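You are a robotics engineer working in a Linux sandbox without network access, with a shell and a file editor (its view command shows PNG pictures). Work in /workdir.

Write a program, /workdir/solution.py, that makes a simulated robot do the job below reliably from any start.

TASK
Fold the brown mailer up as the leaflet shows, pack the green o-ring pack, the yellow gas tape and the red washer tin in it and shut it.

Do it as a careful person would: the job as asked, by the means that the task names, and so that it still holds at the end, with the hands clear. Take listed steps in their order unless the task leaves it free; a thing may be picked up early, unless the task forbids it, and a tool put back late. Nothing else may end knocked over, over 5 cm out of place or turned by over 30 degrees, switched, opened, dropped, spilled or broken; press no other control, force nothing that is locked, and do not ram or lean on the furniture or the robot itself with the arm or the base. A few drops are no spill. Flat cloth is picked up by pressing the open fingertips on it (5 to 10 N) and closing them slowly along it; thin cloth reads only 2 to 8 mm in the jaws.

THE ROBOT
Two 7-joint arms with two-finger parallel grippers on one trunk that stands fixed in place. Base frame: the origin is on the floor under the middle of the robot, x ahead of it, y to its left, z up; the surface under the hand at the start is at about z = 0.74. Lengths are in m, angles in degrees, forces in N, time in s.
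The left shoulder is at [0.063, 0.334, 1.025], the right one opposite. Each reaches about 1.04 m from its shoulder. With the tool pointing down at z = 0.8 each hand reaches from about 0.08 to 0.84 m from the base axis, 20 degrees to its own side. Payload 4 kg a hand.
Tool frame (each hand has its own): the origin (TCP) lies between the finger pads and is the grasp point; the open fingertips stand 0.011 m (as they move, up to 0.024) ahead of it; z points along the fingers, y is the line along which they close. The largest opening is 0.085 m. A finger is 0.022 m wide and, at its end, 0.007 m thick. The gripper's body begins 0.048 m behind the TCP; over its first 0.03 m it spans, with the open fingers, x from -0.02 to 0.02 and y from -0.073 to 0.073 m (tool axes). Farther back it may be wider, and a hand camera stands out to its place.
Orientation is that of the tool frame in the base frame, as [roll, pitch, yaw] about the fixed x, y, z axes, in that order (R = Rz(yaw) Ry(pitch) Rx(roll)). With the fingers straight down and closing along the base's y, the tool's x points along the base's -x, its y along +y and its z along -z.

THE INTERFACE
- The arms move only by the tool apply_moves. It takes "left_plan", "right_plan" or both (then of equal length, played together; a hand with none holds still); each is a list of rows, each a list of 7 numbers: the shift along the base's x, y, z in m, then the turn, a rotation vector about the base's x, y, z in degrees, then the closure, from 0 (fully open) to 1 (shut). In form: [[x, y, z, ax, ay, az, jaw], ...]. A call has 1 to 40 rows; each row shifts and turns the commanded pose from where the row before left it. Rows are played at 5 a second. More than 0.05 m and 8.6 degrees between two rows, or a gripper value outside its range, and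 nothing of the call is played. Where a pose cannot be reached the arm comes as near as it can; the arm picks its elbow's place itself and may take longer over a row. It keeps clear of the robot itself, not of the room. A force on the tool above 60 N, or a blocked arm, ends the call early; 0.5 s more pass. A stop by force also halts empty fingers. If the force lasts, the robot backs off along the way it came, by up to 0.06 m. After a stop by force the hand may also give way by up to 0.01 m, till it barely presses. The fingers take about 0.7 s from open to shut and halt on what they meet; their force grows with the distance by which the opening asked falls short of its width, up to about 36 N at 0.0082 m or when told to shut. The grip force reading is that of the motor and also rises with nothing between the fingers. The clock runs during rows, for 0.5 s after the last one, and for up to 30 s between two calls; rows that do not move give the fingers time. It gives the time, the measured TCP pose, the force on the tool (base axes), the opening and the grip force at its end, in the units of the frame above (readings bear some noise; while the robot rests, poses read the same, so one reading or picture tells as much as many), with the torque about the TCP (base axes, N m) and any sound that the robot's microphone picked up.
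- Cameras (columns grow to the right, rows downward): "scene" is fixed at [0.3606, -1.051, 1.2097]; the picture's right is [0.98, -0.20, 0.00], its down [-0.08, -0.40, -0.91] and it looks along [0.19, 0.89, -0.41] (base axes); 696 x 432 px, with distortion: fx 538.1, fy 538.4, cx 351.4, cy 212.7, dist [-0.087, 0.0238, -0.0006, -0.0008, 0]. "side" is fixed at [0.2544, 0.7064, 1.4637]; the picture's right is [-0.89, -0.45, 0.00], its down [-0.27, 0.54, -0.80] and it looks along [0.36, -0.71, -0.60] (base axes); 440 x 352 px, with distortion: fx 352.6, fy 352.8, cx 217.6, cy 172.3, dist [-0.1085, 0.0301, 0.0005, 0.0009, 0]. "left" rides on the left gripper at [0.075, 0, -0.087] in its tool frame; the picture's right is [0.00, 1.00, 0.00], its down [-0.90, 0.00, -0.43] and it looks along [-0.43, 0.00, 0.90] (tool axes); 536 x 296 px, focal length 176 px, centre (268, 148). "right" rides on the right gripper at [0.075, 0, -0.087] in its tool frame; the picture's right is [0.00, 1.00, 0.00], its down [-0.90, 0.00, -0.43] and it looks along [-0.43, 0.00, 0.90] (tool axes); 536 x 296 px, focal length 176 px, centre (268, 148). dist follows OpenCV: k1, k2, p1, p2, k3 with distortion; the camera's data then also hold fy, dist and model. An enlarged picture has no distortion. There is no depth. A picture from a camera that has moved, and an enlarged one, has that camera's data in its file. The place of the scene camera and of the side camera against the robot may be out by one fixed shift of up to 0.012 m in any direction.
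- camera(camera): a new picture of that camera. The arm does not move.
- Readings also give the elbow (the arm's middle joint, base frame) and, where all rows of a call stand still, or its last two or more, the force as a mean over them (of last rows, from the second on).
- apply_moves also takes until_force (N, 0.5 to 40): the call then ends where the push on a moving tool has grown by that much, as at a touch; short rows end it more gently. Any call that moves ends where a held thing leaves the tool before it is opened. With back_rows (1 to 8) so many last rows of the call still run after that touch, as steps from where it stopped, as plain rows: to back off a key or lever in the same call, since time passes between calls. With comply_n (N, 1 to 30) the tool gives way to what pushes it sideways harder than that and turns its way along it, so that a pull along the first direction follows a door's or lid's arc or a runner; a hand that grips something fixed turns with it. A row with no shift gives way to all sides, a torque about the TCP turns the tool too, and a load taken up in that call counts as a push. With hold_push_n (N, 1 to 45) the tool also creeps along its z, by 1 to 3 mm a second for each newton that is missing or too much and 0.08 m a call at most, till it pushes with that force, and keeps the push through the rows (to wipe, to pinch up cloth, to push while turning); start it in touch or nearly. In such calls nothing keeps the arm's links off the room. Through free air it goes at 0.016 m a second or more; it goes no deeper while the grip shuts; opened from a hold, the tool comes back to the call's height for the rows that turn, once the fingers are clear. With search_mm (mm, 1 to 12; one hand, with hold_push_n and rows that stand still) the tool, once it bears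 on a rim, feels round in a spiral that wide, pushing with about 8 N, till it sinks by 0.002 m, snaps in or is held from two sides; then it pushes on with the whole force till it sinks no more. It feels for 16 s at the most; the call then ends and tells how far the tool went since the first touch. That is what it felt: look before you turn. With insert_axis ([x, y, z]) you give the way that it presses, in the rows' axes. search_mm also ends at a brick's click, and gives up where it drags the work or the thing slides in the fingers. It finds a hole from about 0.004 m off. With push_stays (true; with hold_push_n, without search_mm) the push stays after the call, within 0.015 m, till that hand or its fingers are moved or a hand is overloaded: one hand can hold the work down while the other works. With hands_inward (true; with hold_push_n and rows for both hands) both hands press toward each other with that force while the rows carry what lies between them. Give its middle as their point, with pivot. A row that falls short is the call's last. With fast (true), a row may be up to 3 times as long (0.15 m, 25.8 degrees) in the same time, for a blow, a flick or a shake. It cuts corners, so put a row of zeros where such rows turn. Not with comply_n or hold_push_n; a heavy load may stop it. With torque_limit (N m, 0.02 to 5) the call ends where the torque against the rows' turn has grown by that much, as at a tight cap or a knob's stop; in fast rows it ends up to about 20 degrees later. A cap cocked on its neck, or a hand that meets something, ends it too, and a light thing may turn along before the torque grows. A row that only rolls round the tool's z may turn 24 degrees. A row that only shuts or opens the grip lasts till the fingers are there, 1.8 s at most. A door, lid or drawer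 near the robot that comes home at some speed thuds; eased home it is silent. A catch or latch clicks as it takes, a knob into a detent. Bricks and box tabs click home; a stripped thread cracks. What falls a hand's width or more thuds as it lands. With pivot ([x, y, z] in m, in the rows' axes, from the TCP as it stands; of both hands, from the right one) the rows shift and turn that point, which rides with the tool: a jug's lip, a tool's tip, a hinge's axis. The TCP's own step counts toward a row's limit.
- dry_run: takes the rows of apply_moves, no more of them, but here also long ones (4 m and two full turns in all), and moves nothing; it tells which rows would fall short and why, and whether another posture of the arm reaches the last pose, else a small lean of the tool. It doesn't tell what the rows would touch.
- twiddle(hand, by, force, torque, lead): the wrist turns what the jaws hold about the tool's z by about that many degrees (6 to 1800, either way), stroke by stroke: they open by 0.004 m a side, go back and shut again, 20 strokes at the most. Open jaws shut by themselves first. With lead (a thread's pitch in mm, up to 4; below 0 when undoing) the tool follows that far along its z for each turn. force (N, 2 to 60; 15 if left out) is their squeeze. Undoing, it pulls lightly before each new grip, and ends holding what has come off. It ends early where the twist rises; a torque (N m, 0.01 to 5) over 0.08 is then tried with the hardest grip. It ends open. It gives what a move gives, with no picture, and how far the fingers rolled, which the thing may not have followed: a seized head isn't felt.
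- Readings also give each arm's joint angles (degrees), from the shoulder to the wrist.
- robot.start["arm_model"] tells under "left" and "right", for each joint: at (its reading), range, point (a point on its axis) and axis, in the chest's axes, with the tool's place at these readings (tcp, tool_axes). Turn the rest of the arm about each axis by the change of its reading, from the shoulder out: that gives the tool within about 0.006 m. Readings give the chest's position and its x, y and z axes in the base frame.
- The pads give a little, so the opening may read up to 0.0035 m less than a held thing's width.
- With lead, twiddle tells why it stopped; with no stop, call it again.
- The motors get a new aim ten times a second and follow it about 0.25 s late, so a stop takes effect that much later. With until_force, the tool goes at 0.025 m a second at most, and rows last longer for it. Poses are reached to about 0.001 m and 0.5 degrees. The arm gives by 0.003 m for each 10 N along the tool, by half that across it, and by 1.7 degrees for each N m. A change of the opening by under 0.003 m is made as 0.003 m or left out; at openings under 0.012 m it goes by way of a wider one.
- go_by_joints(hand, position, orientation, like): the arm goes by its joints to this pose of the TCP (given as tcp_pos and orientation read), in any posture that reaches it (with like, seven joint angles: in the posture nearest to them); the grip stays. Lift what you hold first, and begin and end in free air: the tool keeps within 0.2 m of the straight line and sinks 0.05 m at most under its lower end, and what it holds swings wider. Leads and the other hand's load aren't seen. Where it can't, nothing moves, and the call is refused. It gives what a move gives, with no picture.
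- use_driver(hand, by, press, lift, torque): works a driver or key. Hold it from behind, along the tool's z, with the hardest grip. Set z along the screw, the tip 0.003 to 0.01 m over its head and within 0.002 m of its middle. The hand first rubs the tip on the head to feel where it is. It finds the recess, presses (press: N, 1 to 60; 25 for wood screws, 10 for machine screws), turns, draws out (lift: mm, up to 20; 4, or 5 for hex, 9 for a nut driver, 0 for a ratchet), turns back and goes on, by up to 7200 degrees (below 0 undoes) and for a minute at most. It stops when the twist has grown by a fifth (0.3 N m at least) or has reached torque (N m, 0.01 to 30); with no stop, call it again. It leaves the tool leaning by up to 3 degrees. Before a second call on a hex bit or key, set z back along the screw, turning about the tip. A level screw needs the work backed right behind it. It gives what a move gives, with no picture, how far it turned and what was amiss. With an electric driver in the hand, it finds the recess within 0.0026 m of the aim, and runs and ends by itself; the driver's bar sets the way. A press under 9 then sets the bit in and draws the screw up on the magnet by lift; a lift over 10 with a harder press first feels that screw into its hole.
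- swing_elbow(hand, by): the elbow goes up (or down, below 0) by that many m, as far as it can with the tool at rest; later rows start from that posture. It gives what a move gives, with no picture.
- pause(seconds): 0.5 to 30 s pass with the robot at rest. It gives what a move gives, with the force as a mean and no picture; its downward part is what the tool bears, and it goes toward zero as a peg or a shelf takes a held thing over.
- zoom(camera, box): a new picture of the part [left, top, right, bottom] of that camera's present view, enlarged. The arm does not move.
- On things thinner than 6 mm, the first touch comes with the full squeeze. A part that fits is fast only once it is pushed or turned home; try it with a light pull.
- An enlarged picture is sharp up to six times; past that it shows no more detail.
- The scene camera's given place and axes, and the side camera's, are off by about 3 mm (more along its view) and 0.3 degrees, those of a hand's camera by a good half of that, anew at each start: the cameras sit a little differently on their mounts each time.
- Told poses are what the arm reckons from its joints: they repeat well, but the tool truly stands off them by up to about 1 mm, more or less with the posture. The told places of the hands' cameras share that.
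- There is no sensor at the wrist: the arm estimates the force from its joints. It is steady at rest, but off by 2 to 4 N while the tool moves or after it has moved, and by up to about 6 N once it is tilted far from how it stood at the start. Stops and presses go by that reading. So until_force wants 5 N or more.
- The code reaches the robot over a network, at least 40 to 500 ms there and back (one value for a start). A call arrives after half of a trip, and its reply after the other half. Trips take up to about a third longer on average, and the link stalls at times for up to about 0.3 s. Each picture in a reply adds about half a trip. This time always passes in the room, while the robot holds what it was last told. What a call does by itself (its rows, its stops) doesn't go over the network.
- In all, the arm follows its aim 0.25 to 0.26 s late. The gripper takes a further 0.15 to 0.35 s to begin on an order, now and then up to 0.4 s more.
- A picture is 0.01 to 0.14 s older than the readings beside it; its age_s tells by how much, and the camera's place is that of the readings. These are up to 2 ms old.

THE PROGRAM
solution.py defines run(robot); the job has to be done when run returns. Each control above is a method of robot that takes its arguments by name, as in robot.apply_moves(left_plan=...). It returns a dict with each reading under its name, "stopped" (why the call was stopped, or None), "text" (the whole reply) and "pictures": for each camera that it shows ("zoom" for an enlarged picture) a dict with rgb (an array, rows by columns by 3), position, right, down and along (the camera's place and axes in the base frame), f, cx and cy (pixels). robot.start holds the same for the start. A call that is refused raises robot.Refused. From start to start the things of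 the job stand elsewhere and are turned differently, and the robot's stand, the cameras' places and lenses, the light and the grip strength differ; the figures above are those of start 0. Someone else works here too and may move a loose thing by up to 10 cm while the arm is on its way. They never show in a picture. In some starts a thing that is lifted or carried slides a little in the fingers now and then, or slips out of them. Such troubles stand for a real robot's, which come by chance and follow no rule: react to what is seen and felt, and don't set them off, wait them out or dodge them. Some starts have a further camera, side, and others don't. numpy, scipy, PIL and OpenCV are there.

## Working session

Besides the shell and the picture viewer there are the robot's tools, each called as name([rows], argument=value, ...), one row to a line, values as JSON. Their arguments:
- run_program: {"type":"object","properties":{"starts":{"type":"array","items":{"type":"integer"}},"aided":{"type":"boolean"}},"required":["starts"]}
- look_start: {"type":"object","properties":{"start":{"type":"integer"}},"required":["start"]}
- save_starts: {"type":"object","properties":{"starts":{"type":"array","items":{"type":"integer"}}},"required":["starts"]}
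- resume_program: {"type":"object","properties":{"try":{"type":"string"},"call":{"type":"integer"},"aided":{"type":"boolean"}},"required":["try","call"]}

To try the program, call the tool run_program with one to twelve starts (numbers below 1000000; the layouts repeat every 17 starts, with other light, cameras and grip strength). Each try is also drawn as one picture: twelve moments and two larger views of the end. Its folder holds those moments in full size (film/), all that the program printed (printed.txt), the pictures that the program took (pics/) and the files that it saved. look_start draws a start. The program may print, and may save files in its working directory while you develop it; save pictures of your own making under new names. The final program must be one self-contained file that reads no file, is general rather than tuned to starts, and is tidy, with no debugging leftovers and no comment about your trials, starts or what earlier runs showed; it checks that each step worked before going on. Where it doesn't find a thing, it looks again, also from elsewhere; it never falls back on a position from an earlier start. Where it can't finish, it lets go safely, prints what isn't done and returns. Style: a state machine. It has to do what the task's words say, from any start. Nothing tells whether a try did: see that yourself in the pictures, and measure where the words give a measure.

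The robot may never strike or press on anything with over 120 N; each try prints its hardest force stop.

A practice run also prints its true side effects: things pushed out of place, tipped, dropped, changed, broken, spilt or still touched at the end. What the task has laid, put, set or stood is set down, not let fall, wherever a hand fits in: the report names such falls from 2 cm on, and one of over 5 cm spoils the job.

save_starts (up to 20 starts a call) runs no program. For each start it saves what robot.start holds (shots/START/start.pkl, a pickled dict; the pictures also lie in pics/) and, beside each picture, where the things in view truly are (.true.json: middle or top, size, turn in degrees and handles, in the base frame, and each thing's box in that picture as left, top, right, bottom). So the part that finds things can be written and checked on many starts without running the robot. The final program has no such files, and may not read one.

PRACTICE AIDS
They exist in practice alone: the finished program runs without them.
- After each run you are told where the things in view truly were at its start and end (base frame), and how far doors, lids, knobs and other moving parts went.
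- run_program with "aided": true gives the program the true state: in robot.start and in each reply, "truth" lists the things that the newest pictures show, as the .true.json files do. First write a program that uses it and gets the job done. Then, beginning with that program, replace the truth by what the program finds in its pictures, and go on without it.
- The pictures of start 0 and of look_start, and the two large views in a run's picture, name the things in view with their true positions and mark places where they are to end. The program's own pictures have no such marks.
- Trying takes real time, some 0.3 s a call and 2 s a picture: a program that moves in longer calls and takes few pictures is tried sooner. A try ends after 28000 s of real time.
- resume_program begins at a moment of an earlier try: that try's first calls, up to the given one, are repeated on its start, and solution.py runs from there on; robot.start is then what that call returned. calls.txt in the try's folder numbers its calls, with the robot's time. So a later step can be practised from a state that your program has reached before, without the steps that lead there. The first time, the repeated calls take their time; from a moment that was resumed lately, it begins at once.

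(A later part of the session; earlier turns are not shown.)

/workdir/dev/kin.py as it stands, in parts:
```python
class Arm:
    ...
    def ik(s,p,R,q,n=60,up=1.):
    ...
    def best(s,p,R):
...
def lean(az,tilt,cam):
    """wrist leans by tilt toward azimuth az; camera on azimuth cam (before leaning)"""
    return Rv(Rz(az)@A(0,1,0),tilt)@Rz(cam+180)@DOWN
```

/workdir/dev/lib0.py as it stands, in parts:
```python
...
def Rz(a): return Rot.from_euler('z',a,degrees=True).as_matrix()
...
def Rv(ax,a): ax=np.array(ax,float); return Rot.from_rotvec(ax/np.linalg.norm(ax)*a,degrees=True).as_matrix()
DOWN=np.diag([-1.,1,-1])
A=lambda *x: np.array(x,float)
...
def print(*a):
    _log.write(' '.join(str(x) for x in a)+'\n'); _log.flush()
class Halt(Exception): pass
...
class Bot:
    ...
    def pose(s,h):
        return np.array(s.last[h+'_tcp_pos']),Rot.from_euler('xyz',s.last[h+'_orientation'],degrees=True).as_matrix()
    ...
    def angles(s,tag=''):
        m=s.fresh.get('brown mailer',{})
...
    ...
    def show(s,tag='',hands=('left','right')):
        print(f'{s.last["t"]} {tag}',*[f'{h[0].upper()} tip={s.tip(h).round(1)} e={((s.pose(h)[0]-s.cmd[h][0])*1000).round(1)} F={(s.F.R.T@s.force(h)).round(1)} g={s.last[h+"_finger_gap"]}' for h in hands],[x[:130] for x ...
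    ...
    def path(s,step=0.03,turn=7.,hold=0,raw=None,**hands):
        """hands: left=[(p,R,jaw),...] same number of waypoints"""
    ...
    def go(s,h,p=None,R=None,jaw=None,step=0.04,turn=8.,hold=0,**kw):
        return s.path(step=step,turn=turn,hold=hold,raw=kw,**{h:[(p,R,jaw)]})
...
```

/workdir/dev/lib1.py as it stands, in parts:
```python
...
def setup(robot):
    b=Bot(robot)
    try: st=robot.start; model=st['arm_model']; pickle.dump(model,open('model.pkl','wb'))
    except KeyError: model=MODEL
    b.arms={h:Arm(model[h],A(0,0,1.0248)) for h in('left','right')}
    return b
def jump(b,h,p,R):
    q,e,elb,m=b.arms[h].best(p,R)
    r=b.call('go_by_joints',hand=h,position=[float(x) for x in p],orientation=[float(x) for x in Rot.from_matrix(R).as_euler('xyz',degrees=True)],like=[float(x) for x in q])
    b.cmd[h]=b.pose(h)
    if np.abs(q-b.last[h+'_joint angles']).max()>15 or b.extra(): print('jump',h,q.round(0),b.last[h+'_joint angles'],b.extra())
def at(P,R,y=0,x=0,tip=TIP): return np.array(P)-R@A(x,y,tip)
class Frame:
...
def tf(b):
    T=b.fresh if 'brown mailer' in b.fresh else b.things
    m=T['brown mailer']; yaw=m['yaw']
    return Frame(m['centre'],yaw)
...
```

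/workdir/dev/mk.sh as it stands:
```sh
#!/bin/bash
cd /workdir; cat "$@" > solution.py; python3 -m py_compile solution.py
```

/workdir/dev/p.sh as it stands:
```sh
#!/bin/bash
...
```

View /tmp/v.png

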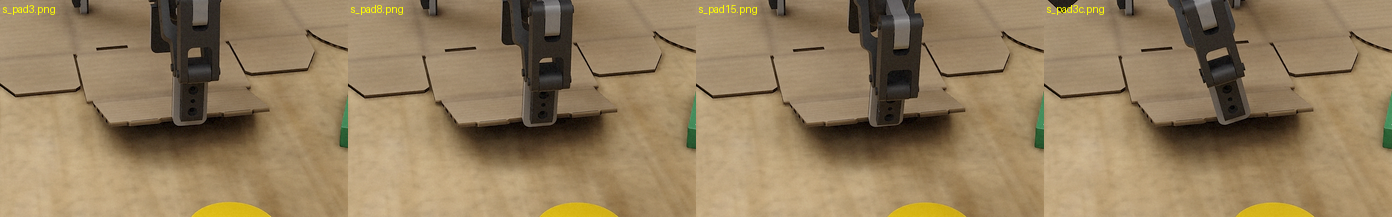

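```bash
cd /workdir
cat > dev/e2.py <<'E'
def main(robot):
    b=setup(robot); F=b.F=tf(b)
    b.path(left=[(None,None,0.)],right=[(F(300,0,300),None,1.)])
    RL=lean(0,0,0)
    jump(b,'left',at(F(0,30,100),RL),RL)
    def tryit(name,P,f,jaw,ang,sh=A(0,0,0)):
        F=b.F=tf(b); tip=.011 if jaw==0 else .017
        b.go('left',at(F(*P,30),RL,tip=tip),RL,jaw,hold=3)
        b.go('left',at(F(*P,5),RL,tip=tip))
        b.go('left',hold=6,hold_push_n=f); b.angles(name)
        p=b.pose('left')[0]
        b.go('left',p+sh,Rz(ang)@RL,turn=4,step=0.01,hold=2,hold_push_n=f); b.show(name,['left']); b.angles(name)
        b.go('left',b.pose('left')[0]+A(0,0,.03))
    tryit('a',(0,30),6,0.,30)
    tryit('b',(0,30),15,0.,-30)
    tryit('c',(0,95),6,0.,30)
    tryit('d',(0,95),6,0.15,-30)
    tryit('e',(0,60),3,0.,30)
    tryit('f',(0,60),6,0.15,0,A(-0.05,0,0))
    tryit('g',(0,60),6,0.15,0,A(0,0.05,0))
    tryit('h',(0,60),6,0.,0,A(0,-0.05,0))
E
dev/mk.sh dev/lib0.py dev/kin.py dev/lib1.py dev/e2.py
```

```text
(no output)
```

run_program(starts=[1], aided=true)

```text
start 1: the program ran to its end; ended at 28 s after 13 calls; force stops 0; side effects: none; picture: runs/014_start1/film.png
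truly, at the start (base frame, m): brown mailer middle [0.564, -0.061, 0.741], turned -89.0 degrees; green o-ring pack middle [0.703, -0.289, 0.748], turned 65.0 degrees; brown mailer inside top [0.568, -0.061, 0.743], turned -89.0 degrees; yellow gas tape middle [0.573, -0.407, 0.748], turned -91.0 degrees; red washer tin middle [0.624, 0.303, 0.748], turned 99.0 degrees; brown mailer left front ear middle [0.469, 0.058, 0.741], turned to -0.0 degrees (shut 90.0, open 0.0); brown mailer left outer wall middle [0.561, 0.072, 0.741], turned to -0.0 degrees (shut 90.0, open 0.0); brown mailer left wall top middle [0.56, 0.11, 0.741], turned to 0.0 degrees (shut 90.0, open 0.0); brown mailer left inner wall middle [0.559, 0.147, 0.741], turned to 0.0 degrees (shut 90.0, open 0.0); brown mailer front wall middle [0.47, -0.063, 0.741], turned to 0.0 degrees (shut 90.0, open 0.0); brown mailer right inner wall middle [0.568, -0.269, 0.741], turned to 0.0 degrees (shut 90.0, open 0.0); brown mailer right front ear middle [0.474, -0.184, 0.741], turned to -0.0 degrees (shut 90.0, open 0.0); brown mailer right wall top middle [0.568, -0.232, 0.741], turned to 0.0 degrees (shut 90.0, open 0.0); brown mailer right outer wall middle [0.567, -0.194, 0.741], turned to -0.0 degrees (shut 90.0, open 0.0); brown mailer left back ear middle [0.653, 0.062, 0.741], turned to 0.0 degrees (shut 90.0, open 0.0); brown mailer back wall middle [0.657, -0.059, 0.741], turned to -0.0 degrees (shut 90.0, open 0.0)
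truly, at the end (base frame, m): brown mailer middle [0.56, -0.062, 0.742], turned -88.0 degrees; green o-ring pack middle [0.703, -0.289, 0.748], turned 65.0 degrees; brown mailer inside top [0.564, -0.062, 0.743], turned -88.0 degrees; yellow gas tape middle [0.573, -0.407, 0.748], turned -91.0 degrees; red washer tin middle [0.624, 0.303, 0.748], turned 99.0 degrees; brown mailer back wall middle [0.654, -0.059, 0.742], turned to 0.0 degrees (shut 90.0, open 0.0); brown mailer front wall middle [0.467, -0.066, 0.742], turned to 0.0 degrees (shut 90.0, open 0.0); brown mailer right outer wall middle [0.565, -0.195, 0.742], turned to 0.0 degrees (shut 90.0, open 0.0); brown mailer left outer wall middle [0.556, 0.071, 0.742], turned to 0.0 degrees (shut 90.0, open 0.0); brown mailer right back ear middle [0.657, -0.181, 0.742], turned to 0.0 degrees (shut 90.0, open 0.0); brown mailer left back ear middle [0.648, 0.062, 0.742], turned to 0.0 degrees (shut 90.0, open 0.0); brown mailer lid middle [0.746, -0.056, 0.741], turned to -0.0 degrees (shut 90.0, open 0.0); brown mailer right front ear middle [0.472, -0.187, 0.742], turned to 0.0 degrees (shut 90.0, open 0.0); brown mailer left front ear middle [0.464, 0.056, 0.742], turned to 0.0 degrees (shut 90.0, open 0.0); brown mailer right wall top middle [0.566, -0.233, 0.742], turned to 0.0 degrees (shut 90.0, open 0.0); brown mailer left wall top middle [0.555, 0.108, 0.742], turned to 0.0 degrees (shut 90.0, open 0.0)
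truly, parts that move: brown mailer left front ear turns from 90 (shut) to 0 (open) degrees: -0 at the start, -0 to -0 on the way, 0 at the end; brown mailer left outer wall turns from 90 (shut) to 0 (open) degrees: -0 at the start, -0 to -0 on the way, 0 at the end; brown mailer left wall top turns from 90 (shut) to 0 (open) degrees: 0 at the start, 0 to 0 on the way, 0 at the end; brown mailer left inner wall turns from 90 (shut) to 0 (open) degrees: 0 at the start, 0 to 0 on the way, 0 at the end; brown mailer front wall turns from 90 (shut) to 0 (open) degrees: 0 at the start, 0 to 0 on the way, 0 at the end; brown mailer right inner wall turns from 90 (shut) to 0 (open) degrees: 0 at the start, 0 to 0 on the way, 0 at the end; brown mailer right front ear turns from 90 (shut) to 0 (open) degrees: -0 at the start, -0 to -0 on the way, 0 at the end; brown mailer right wall top turns from 90 (shut) to 0 (open) degrees: 0 at the start, 0 to 0 on the way, 0 at the end
```

```bash
cd /workdir; dev/p.sh 200 | sed 's/ bw=.*//'
```

```text
16.1 a [0.564, -0.061, 0.741] -89.0 0
18.7 a L tip=[ -0.   31.3 -10.6] e=[0. 0. 0.] F=[-1.2  2.5  5.4] g=0.0856 
18.7 a [0.561, -0.063, 0.741] -88.0 0
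24.3 b [0.561, -0.063, 0.741] -88.0 0
26.9 b L tip=[  3.6  31.4 -13.1] e=[0. 0. 0.] F=[ 1.5  1.1 14.2] g=0.088 
26.9 b [0.56, -0.063, 0.741] -88.0 0
28.0 STOP L tip=[ 0.1 28.5  6.3] e=[0. 0. 0.] F=[ 0.1  1.9 -0.4] g=0.0853 ['stopped in row 1 (left hand): the held thing left the tool; the commanded pose is now the measured one']
['stopped in row 1 (left hand): the held thing left the tool; the commanded pose is now the measured one']
HALT
```

```bash
cd /workdir; ls; ls dev runs; cat dev/lib0.py
```

```text
__pycache__
dev
pics
runs
shots
solution.py
start0
dev:
e1.py
e2.py
kin.py
lib0.py
lib1.py
mk.sh
ortho.py
p.sh
v.py

runs:
002_start2
003_start1
004_start1
005_start1
006_start1
007_start1
008_start1
009_start1
010_start1
011_start1
012_start1
013_start1
014_start1
import numpy as np, cv2, pickle, json
from PIL import Image
from scipy.spatial.transform import Rotation as Rot

def Rz(a): return Rot.from_euler('z',a,degrees=True).as_matrix()
def Ry(a): return Rot.from_euler('y',a,degrees=True).as_matrix()
def Rx(a): return Rot.from_euler('x',a,degrees=True).as_matrix()
def Rv(ax,a): ax=np.array(ax,float); return Rot.from_rotvec(ax/np.linalg.norm(ax)*a,degrees=True).as_matrix()
DOWN=np.diag([-1.,1,-1])
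A=lambda *x: np.array(x,float)
np.set_printoptions(precision=4,suppress=True,linewidth=200)

_log=open('log.txt','w')
def print(*a):
    _log.write(' '.join(str(x) for x in a)+'\n'); _log.flush()
class Halt(Exception): pass
def run(robot):
    try: main(robot)
    except Halt: print('HALT')
class Bot:
    def __init__(s,robot):
        s.r=robot; s.last=robot.start; s.n=0
        s.jaw={h:float(np.clip(1-s.last[h+'_finger_gap']/0.085,0,1)) for h in('left','right')}
        for h in s.jaw:
            if s.jaw[h]>0.97: s.jaw[h]=1.
        s.cmd={h:s.pose(h) for h in s.jaw}
        s.cams=dict(robot.start.get('pictures',{})); s.things={}; s.absorb(s.last)
    def pose(s,h):
        return np.array(s.last[h+'_tcp_pos']),Rot.from_euler('xyz',s.last[h+'_orientation'],degrees=True).as_matrix()
    def force(s,h): return np.array(s.last.get(h+'_mean force',s.last[h+'_ft_force']))
    def absorb(s,r):
        if 'left_tcp_pos' in r: s.last=r
        if 'truth' in r:
            s.fresh={t['name'].replace('brown mailer ',''):t for t in r['truth']}
            s.things.update(s.fresh)
        return r
    def call(s,name,**k):
        s.n+=1
        return s.absorb(getattr(s.r,name)(**k))
    def angles(s,tag=''):
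        m=s.fresh.get('brown mailer',{})
        print(f'{s.last["t"]} {tag}',m.get('centre'),m.get('yaw'),m.get('tilt'),' '.join((''.join(w[0] for w in n.split()) if ' ' in n else n)+'=%.0f'%t['now'] for n,t in sorted(s.fresh.items()) if 'now' in t))
    def extra(s):
        return [l for l in s.last['text'].split('\n') if not l.startswith(('left_','right_','chest','t:','left joints','right joints'))]
    def show(s,tag='',hands=('left','right')):
        print(f'{s.last["t"]} {tag}',*[f'{h[0].upper()} tip={s.tip(h).round(1)} e={((s.pose(h)[0]-s.cmd[h][0])*1000).round(1)} F={(s.F.R.T@s.force(h)).round(1)} g={s.last[h+"_finger_gap"]}' for h in hands],[x[:130] for x in s.extra() if 'by as much as was asked' not in x] or '')
    def tip(s,h):
        p,R=s.pose(h); return s.F.inv(p+R[:,2]*0.024)
    def path(s,step=0.03,turn=7.,hold=0,raw=None,**hands):
        """hands: left=[(p,R,jaw),...] same number of waypoints"""
        kw=raw or {}
        n=len(next(iter(hands.values())))
        rows={h:[] for h in hands}; cur={h:(*s.cmd[h],s.jaw[h]) for h in hands}; marks=[]
        for i in range(n):
            tg={}
            for h in hands:
                w=tuple(hands[h][i])+(None,)*3
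                tg[h]=tuple(c if x is None else x for x,c in zip(w,cur[h]))
            d={h:(np.array(tg[h][0])-cur[h][0],Rot.from_matrix(tg[h][1]@cur[h][1].T).as_rotvec(degrees=True)) for h in hands}
            k=max(1,*[int(np.ceil(max(np.linalg.norm(a)/step,np.linalg.norm(b)/turn)-1e-6)) for a,b in d.values()])
            for h in hands:
                for j in range(k):
                    rows[h].append([*(d[h][0]/k),*(d[h][1]/k),float(cur[h][2]+(tg[h][2]-cur[h][2])*(j+1)/k)])
                cur[h]=(np.array(tg[h][0],float),tg[h][1],tg[h][2])
        for h in hands: rows[h]+=[[0,0,0,0,0,0,float(cur[h][2])]]*hold
        N=len(rows[h])
        for i in range(0,N,40):
            r=s.call('apply_moves',**{h+'_plan':[[float(x) for x in q] for q in rows[h][i:i+40]] for h in hands},**kw)
            short='out of reach' in r['text']
            if r['stopped'] or short: break
        for h in hands:
            s.jaw[h]=cur[h][2]
            s.cmd[h]=s.pose(h) if (r['stopped'] or short or 'hold_push_n' in kw or 'comply_n' in kw) else cur[h][:2]
        if short or (r['stopped'] and 'by as much as was asked' not in r['stopped']): s.show('STOP',list(hands)); print(s.extra()); s.snap('scene','fail'); raise Halt
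        return r
    def go(s,h,p=None,R=None,jaw=None,step=0.04,turn=8.,hold=0,**kw):
        return s.path(step=step,turn=turn,hold=hold,raw=kw,**{h:[(p,R,jaw)]})
    def snap(s,cam,name=None,box=None):
        r=s.call('zoom',camera=cam,box=[int(x) for x in box]) if box is not None else s.call('camera',camera=cam)
        pic=r['pictures']['zoom' if box is not None else cam]
        if name: Image.fromarray(pic['rgb']).save(name+'.png'); pickle.dump(pic,open(name+'.pkl','wb'))
        return pic
    def snap_at(s,cam,P,half,name=None):
        if cam in('left','right'):
            p,R=s.pose(cam); c=dict(position=p+R@A(.075,0,-.087),right=R@A(0,1,0),down=R@A(-.902,0,-.431),along=R@A(-.431,0,.902),f=175.8,cx=268,cy=148,rgb=np.zeros((296,536)))
        else:
            if cam not in s.cams: s.cams[cam]=s.snap(cam)
            c=s.cams[cam]
        d=np.array(P)-c['position']; z=d@c['along']
        x,y=c['cx']+c['f']*(d@c['right'])/z,c['cy']+c['f']*(d@c['down'])/z; w=half*c['f']/z
        H,W=c['rgb'].shape[:2]
        return s.snap(cam,name,[max(0,x-w),max(0,y-w*H/W),min(W,x+w),min(H,y+w*H/W)])
```

```bash
cd /workdir; cat dev/kin.py dev/lib1.py dev/e2.py dev/mk.sh dev/p.sh dev/v.py dev/ortho.py
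```

```text
class Arm:
    def __init__(s,model,chest):
        s.q0=np.array(model['at']); s.rng=np.array(model['range']); s.pt=np.array(model['point'])+chest
        ax=np.array(model['axis']); s.ax=ax/np.linalg.norm(ax,axis=1)[:,None]
        s.tcp=np.array(model['tcp'])+chest; u,_,vt=np.linalg.svd(np.array(model['tool_axes']).T); s.R0=u@vt
        s.K=np.array([[[0,-a[2],a[1]],[a[2],0,-a[0]],[-a[1],a[0],0]] for a in s.ax]); s.K2=s.K@s.K
        s.side=np.sign(s.pt[0,1])
    def fk(s,q):
        d=np.radians(np.array(q)-s.q0); R=np.eye(3); t=np.zeros(3); P=np.zeros((7,3)); W=np.zeros((7,3))
        for i in range(7):
            P[i]=R@s.pt[i]+t; W[i]=R@s.ax[i]
            Ri=np.eye(3)+np.sin(d[i])*s.K[i]+(1-np.cos(d[i]))*s.K2[i]
            t=t+R@(s.pt[i]-Ri@s.pt[i]); R=R@Ri
        return R@s.tcp+t,R@s.R0,P,W
    def ik(s,p,R,q,n=60,up=1.):
        q=np.array(q,float); lo,hi=s.rng[:,0]+2,s.rng[:,1]-2
        for k in range(n):
            t,Rt,P,W=s.fk(q)
            e=np.r_[p-t,0.3*Rot.from_matrix(R@Rt.T).as_rotvec()]
            J=np.r_[np.cross(W,t-P).T,0.3*W.T]
            Jp=J.T@np.linalg.inv(J@J.T+1e-4*np.eye(6))
            g=np.r_[np.cross(W[:3],P[3]-P[:3])[:,2],np.zeros(4)]*up
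            g+=(np.exp(-(q-lo)/8)-np.exp(-(hi-q)/8))*0.6
            dq=np.degrees(Jp@e+(g-Jp@(J@g))*(0.5 if k<n-8 else 0))
            q=np.clip(q+dq*min(1,15/max(np.abs(dq).max(),1e-9)),lo,hi)
        return q,np.linalg.norm(e),P
    def best(s,p,R):
        w=p-0.31*R[:,2]-s.pt[1]; out=[]
        for q7 in(-100,0,100):
          for q6 in (70,-40):
            q,e,P=s.ik(p,R,[-np.degrees(np.arctan2(w[1],w[0]))*-s.ax[0,2],30,0,90,0,q6,q7])
            m=np.minimum(q-s.rng[:,0],s.rng[:,1]-q).min()
            out.append((e*1000-P[3,2]*2-min(m,30)*0.02+(q6<0)*0.1,q,e,P[3],m))
        return min(out,key=lambda o:o[0])[1:]

def tool(z,x):
    z=np.array(z,float); z/=np.linalg.norm(z); x=np.array(x,float); x-=z*(x@z); x/=np.linalg.norm(x)
    return np.c_[x,np.cross(z,x),z]
def lean(az,tilt,cam):
    """wrist leans by tilt toward azimuth az; camera on azimuth cam (before leaning)"""
    return Rv(Rz(az)@A(0,1,0),tilt)@Rz(cam+180)@DOWN

TIP=0.024
def setup(robot):
    b=Bot(robot)
    try: st=robot.start; model=st['arm_model']; pickle.dump(model,open('model.pkl','wb'))
    except KeyError: model=MODEL
    b.arms={h:Arm(model[h],A(0,0,1.0248)) for h in('left','right')}
    return b
def jump(b,h,p,R):
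    q,e,elb,m=b.arms[h].best(p,R)
    r=b.call('go_by_joints',hand=h,position=[float(x) for x in p],orientation=[float(x) for x in Rot.from_matrix(R).as_euler('xyz',degrees=True)],like=[float(x) for x in q])
    b.cmd[h]=b.pose(h)
    if np.abs(q-b.last[h+'_joint angles']).max()>15 or b.extra(): print('jump',h,q.round(0),b.last[h+'_joint angles'],b.extra())
def at(P,R,y=0,x=0,tip=TIP): return np.array(P)-R@A(x,y,tip)
class Frame:
    def __init__(s,c,yaw): s.c=A(c[0],c[1],0.74); s.yaw=yaw; s.R=Rz(yaw)
    def __call__(s,u,v,w): return s.c+s.R@A(u,v,w)/1000
    def inv(s,P): return s.R.T@(P-s.c)*1000
def true_frame(b):
    m=b.things['brown mailer']; a=b.things['left front ear']['pivot']; c=b.things['right front ear']['pivot']
    return Frame(m['centre'],m['yaw'])
MODEL={'left': {'at': [19.8, 24.09, -21.58, 73.95, 8.67, 83.56, 139.44], 'range': [[-175.0, 175.0], [-126.0, 126.0], [-175.0, 175.0], [2.0, 145.0], [-175.0, 175.0], [-117.0, 117.0], [-175.0, 175.0]], 'point': [[0.06, 0.33, -0.1284], [0.0618, 0.3351, 0.0], [0.1448, 0.312, 0.1921], [0.2216, 0.278, 0.3851], [0.3747, 0.1383, 0.3626], [0.4545, 0.0696, 0.3507], [0.4543, 0.0695, 0.1832]], 'axis': [[0.0, 0.0, -1.0], [0.3388, 0.9409, 0.0], [0.3841, -0.1383, 0.9129], [0.6309, 0.7612, -0.1501], [0.754, -0.6471, -0.1125], [0.6512, 0.7589, -0.0003], [-0.0005, 0.0001, -1.0]], 'slides': [False, False, False, False, False, False, False], 'tcp': [0.4542, 0.0695, 0.0412], 'tool_axes': [[-1.0, 0.0012, 0.0005], [0.0012, 1.0, 0.0001], [-0.0005, 0.0001, -1.0]]}, 'right': {'at': [-49.36, 32.79, -87.23, 87.35, 32.73, 90.69, 143.07], 'range': [[-175.0, 175.0], [-126.0, 126.0], [-175.0, 175.0], [2.0, 145.0], [-175.0, 175.0], [-117.0, 117.0], [-175.0, 175.0]], 'point': [[0.06, -0.33, -0.1284], [0.0559, -0.3335, 0.0], [0.1253, -0.4241, 0.1769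], [0.1962, -0.5063, 0.3572], [0.3597, -0.377, 0.3633], [0.4443, -0.3133, 0.3646], [0.4443, -0.313, 0.1972]], 'axis': [[0.0, 0.0, 1.0], [0.7588, 0.6513, 0.0], [-0.3527, 0.4109, -0.8407], [-0.5102, 0.6687, 0.5409], [-0.7999, -0.6, -0.0128], [-0.6001, 0.8, 0.0003], [-0.0004, -0.0006, 1.0]], 'slides': [False, False, False, False, False, False, False], 'tcp': [0.4443, -0.3129, 0.0551], 'tool_axes': [[-1.0, 0.0009, -0.0004], [0.0009, 1.0, 0.0006], [0.0004, 0.0006, -1.0]]}}
def tf(b):
    T=b.fresh if 'brown mailer' in b.fresh else b.things
    m=T['brown mailer']; yaw=m['yaw']
    return Frame(m['centre'],yaw)
def cs(a): return np.cos(np.radians(a)),np.sin(np.radians(a))
def main(robot):
    b=setup(robot); F=b.F=tf(b)
    b.path(left=[(None,None,0.)],right=[(F(300,0,300),None,1.)])
    RL=lean(0,0,0)
    jump(b,'left',at(F(0,30,100),RL),RL)
    def tryit(name,P,f,jaw,ang,sh=A(0,0,0)):
        F=b.F=tf(b); tip=.011 if jaw==0 else .017
        b.go('left',at(F(*P,30),RL,tip=tip),RL,jaw,hold=3)
        b.go('left',at(F(*P,5),RL,tip=tip))
        b.go('left',hold=6,hold_push_n=f); b.angles(name)
        p=b.pose('left')[0]
        b.go('left',p+sh,Rz(ang)@RL,turn=4,step=0.01,hold=2,hold_push_n=f); b.show(name,['left']); b.angles(name)
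        b.go('left',b.pose('left')[0]+A(0,0,.03))
    tryit('a',(0,30),6,0.,30)
    tryit('b',(0,30),15,0.,-30)
    tryit('c',(0,95),6,0.,30)
    tryit('d',(0,95),6,0.15,-30)
    tryit('e',(0,60),3,0.,30)
    tryit('f',(0,60),6,0.15,0,A(-0.05,0,0))
    tryit('g',(0,60),6,0.15,0,A(0,0.05,0))
    tryit('h',(0,60),6,0.,0,A(0,-0.05,0))
#!/bin/bash
cd /workdir; cat "$@" > solution.py; python3 -m py_compile solution.py
#!/bin/bash
d=$(ls -d /workdir/runs/* | tail -1); cat $d/log.txt | cut -c1-${1:-260}
import sys,glob,os
from PIL import Image,ImageDraw
d=sorted(glob.glob('/workdir/runs/*'))[-1] if sys.argv[1]=='-' else glob.glob('/workdir/runs/'+sys.argv[1]+'*')[0]
sc=float(sys.argv[2]); fs=[f for p in sys.argv[3:] for f in sorted(glob.glob(f'{d}/{p}.png'),key=lambda f:(len(f),f))]
w,h=int(696*sc),int(434*sc); nc=min(len(fs),max(1,int(1400/w))); W=Image.new('RGB',(w*nc,h*((len(fs)+nc-1)//nc)))
for j,f in enumerate(fs):
    im=Image.open(f).convert('RGB'); im.thumbnail((w,h),Image.LANCZOS)
    im=im.point(lambda x:255*(x/255)**0.75)
    ImageDraw.Draw(im).text((3,3),os.path.basename(f),fill='yellow'); W.paste(im,((j%nc)*w,(j//nc)*h))
W.save('/tmp/v.png')
import numpy as np, cv2, pickle
def proj(p,P):
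    d=P-p['position']; z=d@p['along']; x=d@p['right']/z; y=d@p['down']/z
    if 'dist' in p:
        k1,k2,p1,p2,k3=p['dist']; r2=x*x+y*y; s=1+k1*r2+k2*r2*r2+k3*r2**3
        x,y=x*s+2*p1*x*y+p2*(r2+2*x*x),y*s+p1*(r2+2*y*y)+2*p2*x*y
    return p['cx']+p['f']*x,p['cy']+p.get('fy',p['f'])*y,z
def ortho(p,c,yaw,ur,vr,res,z):
    u=np.arange(ur[0],ur[1],res); v=np.arange(vr[1],vr[0],-res); U,V=np.meshgrid(u,v)
    a=np.radians(yaw); P=np.stack([c[0]+U*np.cos(a)-V*np.sin(a),c[1]+U*np.sin(a)+V*np.cos(a),np.full_like(U,z)],-1)
    x,y,_=proj(p,P); H,W=p['rgb'].shape[:2]
    im=cv2.remap(p['rgb'],(x-0.5).astype('f4'),(y-0.5).astype('f4'),cv2.INTER_CUBIC)
    w=np.minimum(np.minimum(x,W-x),np.minimum(y,H-y)); w=np.where(im.max(2)<45,np.minimum(w,1),w)
    return im,w
```

View /workdir/start0/pics/000_scene.png

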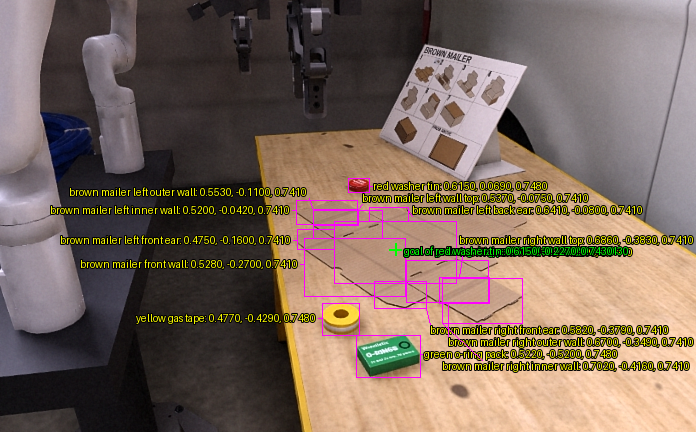

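```bash
cd /workdir; ls runs/002_start2 runs/003_start1 runs/004_start1 runs/004_start1/pics pics | head -80; python3 - <<'E'
import json
d=json.load(open('shots/1/pics/000_scene.true.json'))
for t in d['things']: print(json.dumps(t)[:420])
E
```

```text
pics:

runs/002_start2:
calls.txt
film
film.png
leaf0.png
leaf1.png
leaf2.png
leaf3.png
leaf4.png
leaf5.png
pics
printed.txt
solution.py

runs/003_start1:
calls.txt
film
film.png
g0.pkl
g0.png
g1.pkl
g1.png
g2.pkl
g2.png
g3.pkl
g3.png
g4.pkl
g4.png
pics
printed.txt
solution.py
top.pkl
top.png
z0.pkl
z0.png
z1.pkl
z1.png
z2.pkl
z2.png
z3.pkl
z3.png
z4.pkl
z4.png
z5.pkl
z5.png

runs/004_start1:
calls.txt
film
film.png
g0.pkl
g0.png
g1.pkl
g1.png
g2.pkl
g2.png
g3.pkl
g3.png
g4.pkl
g4.png
g5.pkl
g5.png
pics
printed.txt
solution.py
z0.pkl
z0.png
z1.pkl
z1.png
z2.pkl
z2.png
z3.pkl
z3.png
z4.pkl
z4.png
z5.pkl
z5.png
z6.pkl
{"name": "brown mailer", "centre": [0.564, -0.061, 0.741], "size": [0.196, 0.118, 0.003], "yaw": -89.0, "tilt": 0, "foot_top_z": [0.74, 0.743], "box": [309, 222, 390, 273]}
{"name": "green o-ring pack", "centre": [0.703, -0.289, 0.748], "size": [0.07, 0.044, 0.016], "yaw": 65.0, "tilt": 0, "foot_top_z": [0.74, 0.756], "box": [443, 282, 479, 319]}
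{"name": "brown mailer inside", "top": [0.568, -0.061, 0.743], "size": [0.152, 0.091], "yaw": -89.0}
{"name": "yellow gas tape", "centre": [0.573, -0.407, 0.748], "size": [0.052, 0.052, 0.017], "yaw": -91.0, "tilt": 0, "foot_top_z": [0.74, 0.757], "box": [371, 340, 415, 379]}
{"name": "red washer tin", "centre": [0.624, 0.303, 0.748], "size": [0.048, 0.048, 0.016], "yaw": 99.0, "tilt": 0, "foot_top_z": [0.74, 0.756], "box": [339, 176, 358, 187]}
{"name": "brown mailer left front ear", "centre": [0.469, 0.058, 0.741], "handles": [[0.472, 0.079, 0.741]], "moves": "turns", "axis": [1.0, 0.02, 0.0], "pivot": [0.467, 0.032, 0.741], "now": -0.0, "shut_open": [90.0, 0.0], "box": [275, 217, 307, 229]}
{"name": "brown mailer left outer wall", "centre": [0.561, 0.072, 0.741], "moves": "turns", "axis": [1.0, 0.02, 0.0], "pivot": [0.561, 0.037, 0.741], "now": -0.0, "shut_open": [90.0, 0.0], "box": [305, 210, 366, 226]}
{"name": "brown mailer left wall top", "centre": [0.56, 0.11, 0.741], "moves": "turns", "axis": [1.0, 0.02, 0.0], "pivot": [0.56, 0.106, 0.741], "now": 0.0, "shut_open": [90.0, 0.0], "box": [307, 209, 358, 214]}
{"name": "brown mailer left inner wall", "centre": [0.559, 0.147, 0.741], "handles": [[0.558, 0.173, 0.741]], "moves": "turns", "axis": [1.0, 0.02, 0.0], "pivot": [0.56, 0.113, 0.741], "now": 0.0, "shut_open": [90.0, 0.0], "box": [305, 199, 357, 213]}
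{"name": "brown mailer front wall", "centre": [0.47, -0.063, 0.741], "moves": "turns", "axis": [-0.02, 1.0, 0.0], "pivot": [0.505, -0.062, 0.741], "now": 0.0, "shut_open": [90.0, 0.0], "box": [274, 226, 320, 275]}
{"name": "brown mailer right inner wall", "centre": [0.568, -0.269, 0.741], "handles": [[0.569, -0.295, 0.741]], "moves": "turns", "axis": [-1.0, -0.02, 0.0], "pivot": [0.568, -0.235, 0.741], "now": 0.0, "shut_open": [90.0, 0.0], "box": [327, 289, 410, 321]}
{"name": "brown mailer right front ear", "centre": [0.474, -0.184, 0.741], "handles": [[0.479, -0.205, 0.741]], "moves": "turns", "axis": [-1.0, -0.02, 0.0], "pivot": [0.472, -0.158, 0.741], "now": -0.0, "shut_open": [90.0, 0.0], "box": [279, 271, 321, 291]}
{"name": "brown mailer right wall top", "centre": [0.568, -0.232, 0.741], "moves": "turns", "axis": [-1.0, -0.02, 0.0], "pivot": [0.568, -0.228, 0.741], "now": 0.0, "shut_open": [90.0, 0.0], "box": [327, 286, 399, 296]}
{"name": "brown mailer right outer wall", "centre": [0.567, -0.194, 0.741], "moves": "turns", "axis": [-1.0, -0.02, 0.0], "pivot": [0.566, -0.159, 0.741], "now": -0.0, "shut_open": [90.0, 0.0], "box": [319, 266, 401, 295]}
{"name": "brown mailer left back ear", "centre": [0.653, 0.062, 0.741], "handles": [[0.649, 0.083, 0.741]], "moves": "turns", "axis": [1.0, 0.02, 0.0], "pivot": [0.656, 0.036, 0.741], "now": 0.0, "shut_open": [90.0, 0.0], "box": [363, 212, 398, 223]}
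{"name": "brown mailer back wall", "centre": [0.657, -0.059, 0.741], "moves": "turns", "axis": [0.02, -1.0, 0.0], "pivot": [0.623, -0.06, 0.741], "now": -0.0, "shut_open": [90.0, 0.0], "box": [367, 220, 428, 266]}
```

```bash
cd /workdir; python3 dev/v.py 002 0.66 'leaf*'
```

```text
(no output)
```

View /tmp/v.png

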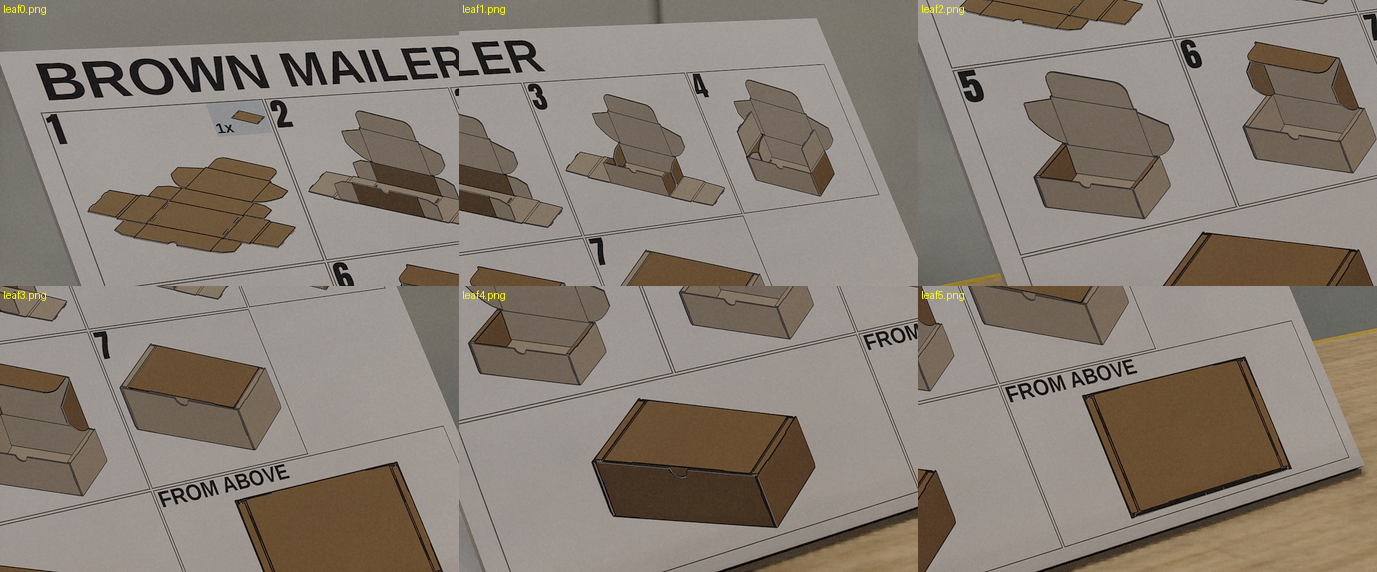

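```bash
cd /workdir; cat > dev/lib2.py <<'E'

HAND={1:'right',-1:'left'}
def reach(gap): return 24-(56.75-np.sqrt(57**2-(gap/2-5.3)**2))
def att(az,tilt,cam):
    """box-frame attitude for the right hand"""
    return Rv(Rz(az)@A(0,1,0),tilt)@Rz(cam+180)@DOWN
MU=np.diag([-1.,1,1]); MV=np.diag([1.,-1,1])
def flipv(R): return MV@R@MV
def W(F,s,P,R,gap=0.,f=0,x=0,dz=0):
    """waypoint: box point P (mm) at the tip; f=+-1 picks a finger's inner edge (tool y), for side s"""
    t=np.array(P,float)-R@A(x,f*gap/2,reach(gap)-dz)
    if s<0: t=MU@t; R=MU@R@MV
    return F(*t),F.R@R,float(np.clip(1-gap/85,0,1))
def slerp(R0,R1,t): return Rot.from_rotvec(Rot.from_matrix(R1@R0.T).as_rotvec()*t).as_matrix()@R0
def mv(b,s,wps,step=0.04,turn=8.,hold=0,**kw):
    for k in range(4):
        try: return b.path(step=step,turn=turn,hold=hold,raw=kw,**{HAND[s]:wps})
        except Slip: print('slip stop'); wps=wps[-1:]
def jmp(b,s,w):
    h=HAND[s]; p,R=b.pose(h)
    if abs(b.jaw[h]-w[2])>0.02: b.go(h,jaw=w[2])
    jump(b,h,w[0],w[1])
def up(b,s,d=0.1):
    p,R=b.pose(HAND[s]); mv(b,s,[(p+A(0,0,d),R,None)])
def check(b,s,wps,tag=''):
    arm=b.arms[HAND[s]]; q=arm.best(*wps[0][:2])[0]; worst=0; mm=np.full(7,999.)
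    for w in wps:
        q,e,P=arm.ik(w[0],w[1],q,n=25); worst=max(worst,e); mm=np.minimum(mm,np.minimum(q-arm.rng[:,0],arm.rng[:,1]-q))
    return f'{tag} err {worst*1000:.1f} margins {mm.round(0)}'
def st(b,tag,s=None):
    b.show(tag,[HAND[s]] if s else ('left','right')); b.angles('   ')
E
python3 - <<'E'
import re
s=open('/workdir/dev/lib0.py').read()
s=s.replace("class Halt(Exception): pass","class Halt(Exception): pass\nclass Slip(Halt): pass")
s=s.replace("        if short or (r['stopped'] and","        if r['stopped'] and 'left the tool' in r['stopped']: raise Slip\n        if short or (r['stopped'] and")
open('/workdir/dev/lib0.py','w').write(s)
E
cat > dev/e3.py <<'E'
def drag(b,goal,u=205):
    F=b.F=tf(b); R=att(0,0,90)
    for s in(1,-1): jmp(b,s,W(F,s,(u,0,100),R))
    b.path(**{HAND[s]:[W(F,s,(u,0,6),R)] for s in(1,-1)})
    b.path(hold=8,raw=dict(hold_push_n=8),left=[(None,)],right=[(None,)]); st(b,'pressed')
    wp={}
    for s in(1,-1):
        z=b.pose(HAND[s])[0][2]; wp[HAND[s]]=[]
        for t in np.linspace(0,1,8)[1:]:
            G=Frame(F.c+(goal.c-F.c)*t,F.yaw+(goal.yaw-F.yaw)*t); p,Rr,j=W(G,s,(u,0,0),R); p[2]=z
            wp[HAND[s]].append((p,Rr,j))
    b.path(step=0.012,turn=4,hold=2,raw=dict(hold_push_n=8),**wp); st(b,'dragged')
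    b.path(**{HAND[s]:[(b.pose(HAND[s])[0]+A(0,0,.08),)] for s in(1,-1)}); st(b,'lifted')
def main(robot):
    b=setup(robot); F=b.F=tf(b)
    b.path(left=[(F(-250,0,300),None,1.)],right=[(F(250,0,300),None,1.)])
    drag(b,Frame((0.52,-0.02),-115))
    drag(b,Frame((0.49,0),-90))
    drag(b,Frame((0.49,0),-90))
E
dev/mk.sh dev/lib0.py dev/kin.py dev/lib1.py dev/lib2.py dev/e3.py
```

```text
(no output)
```

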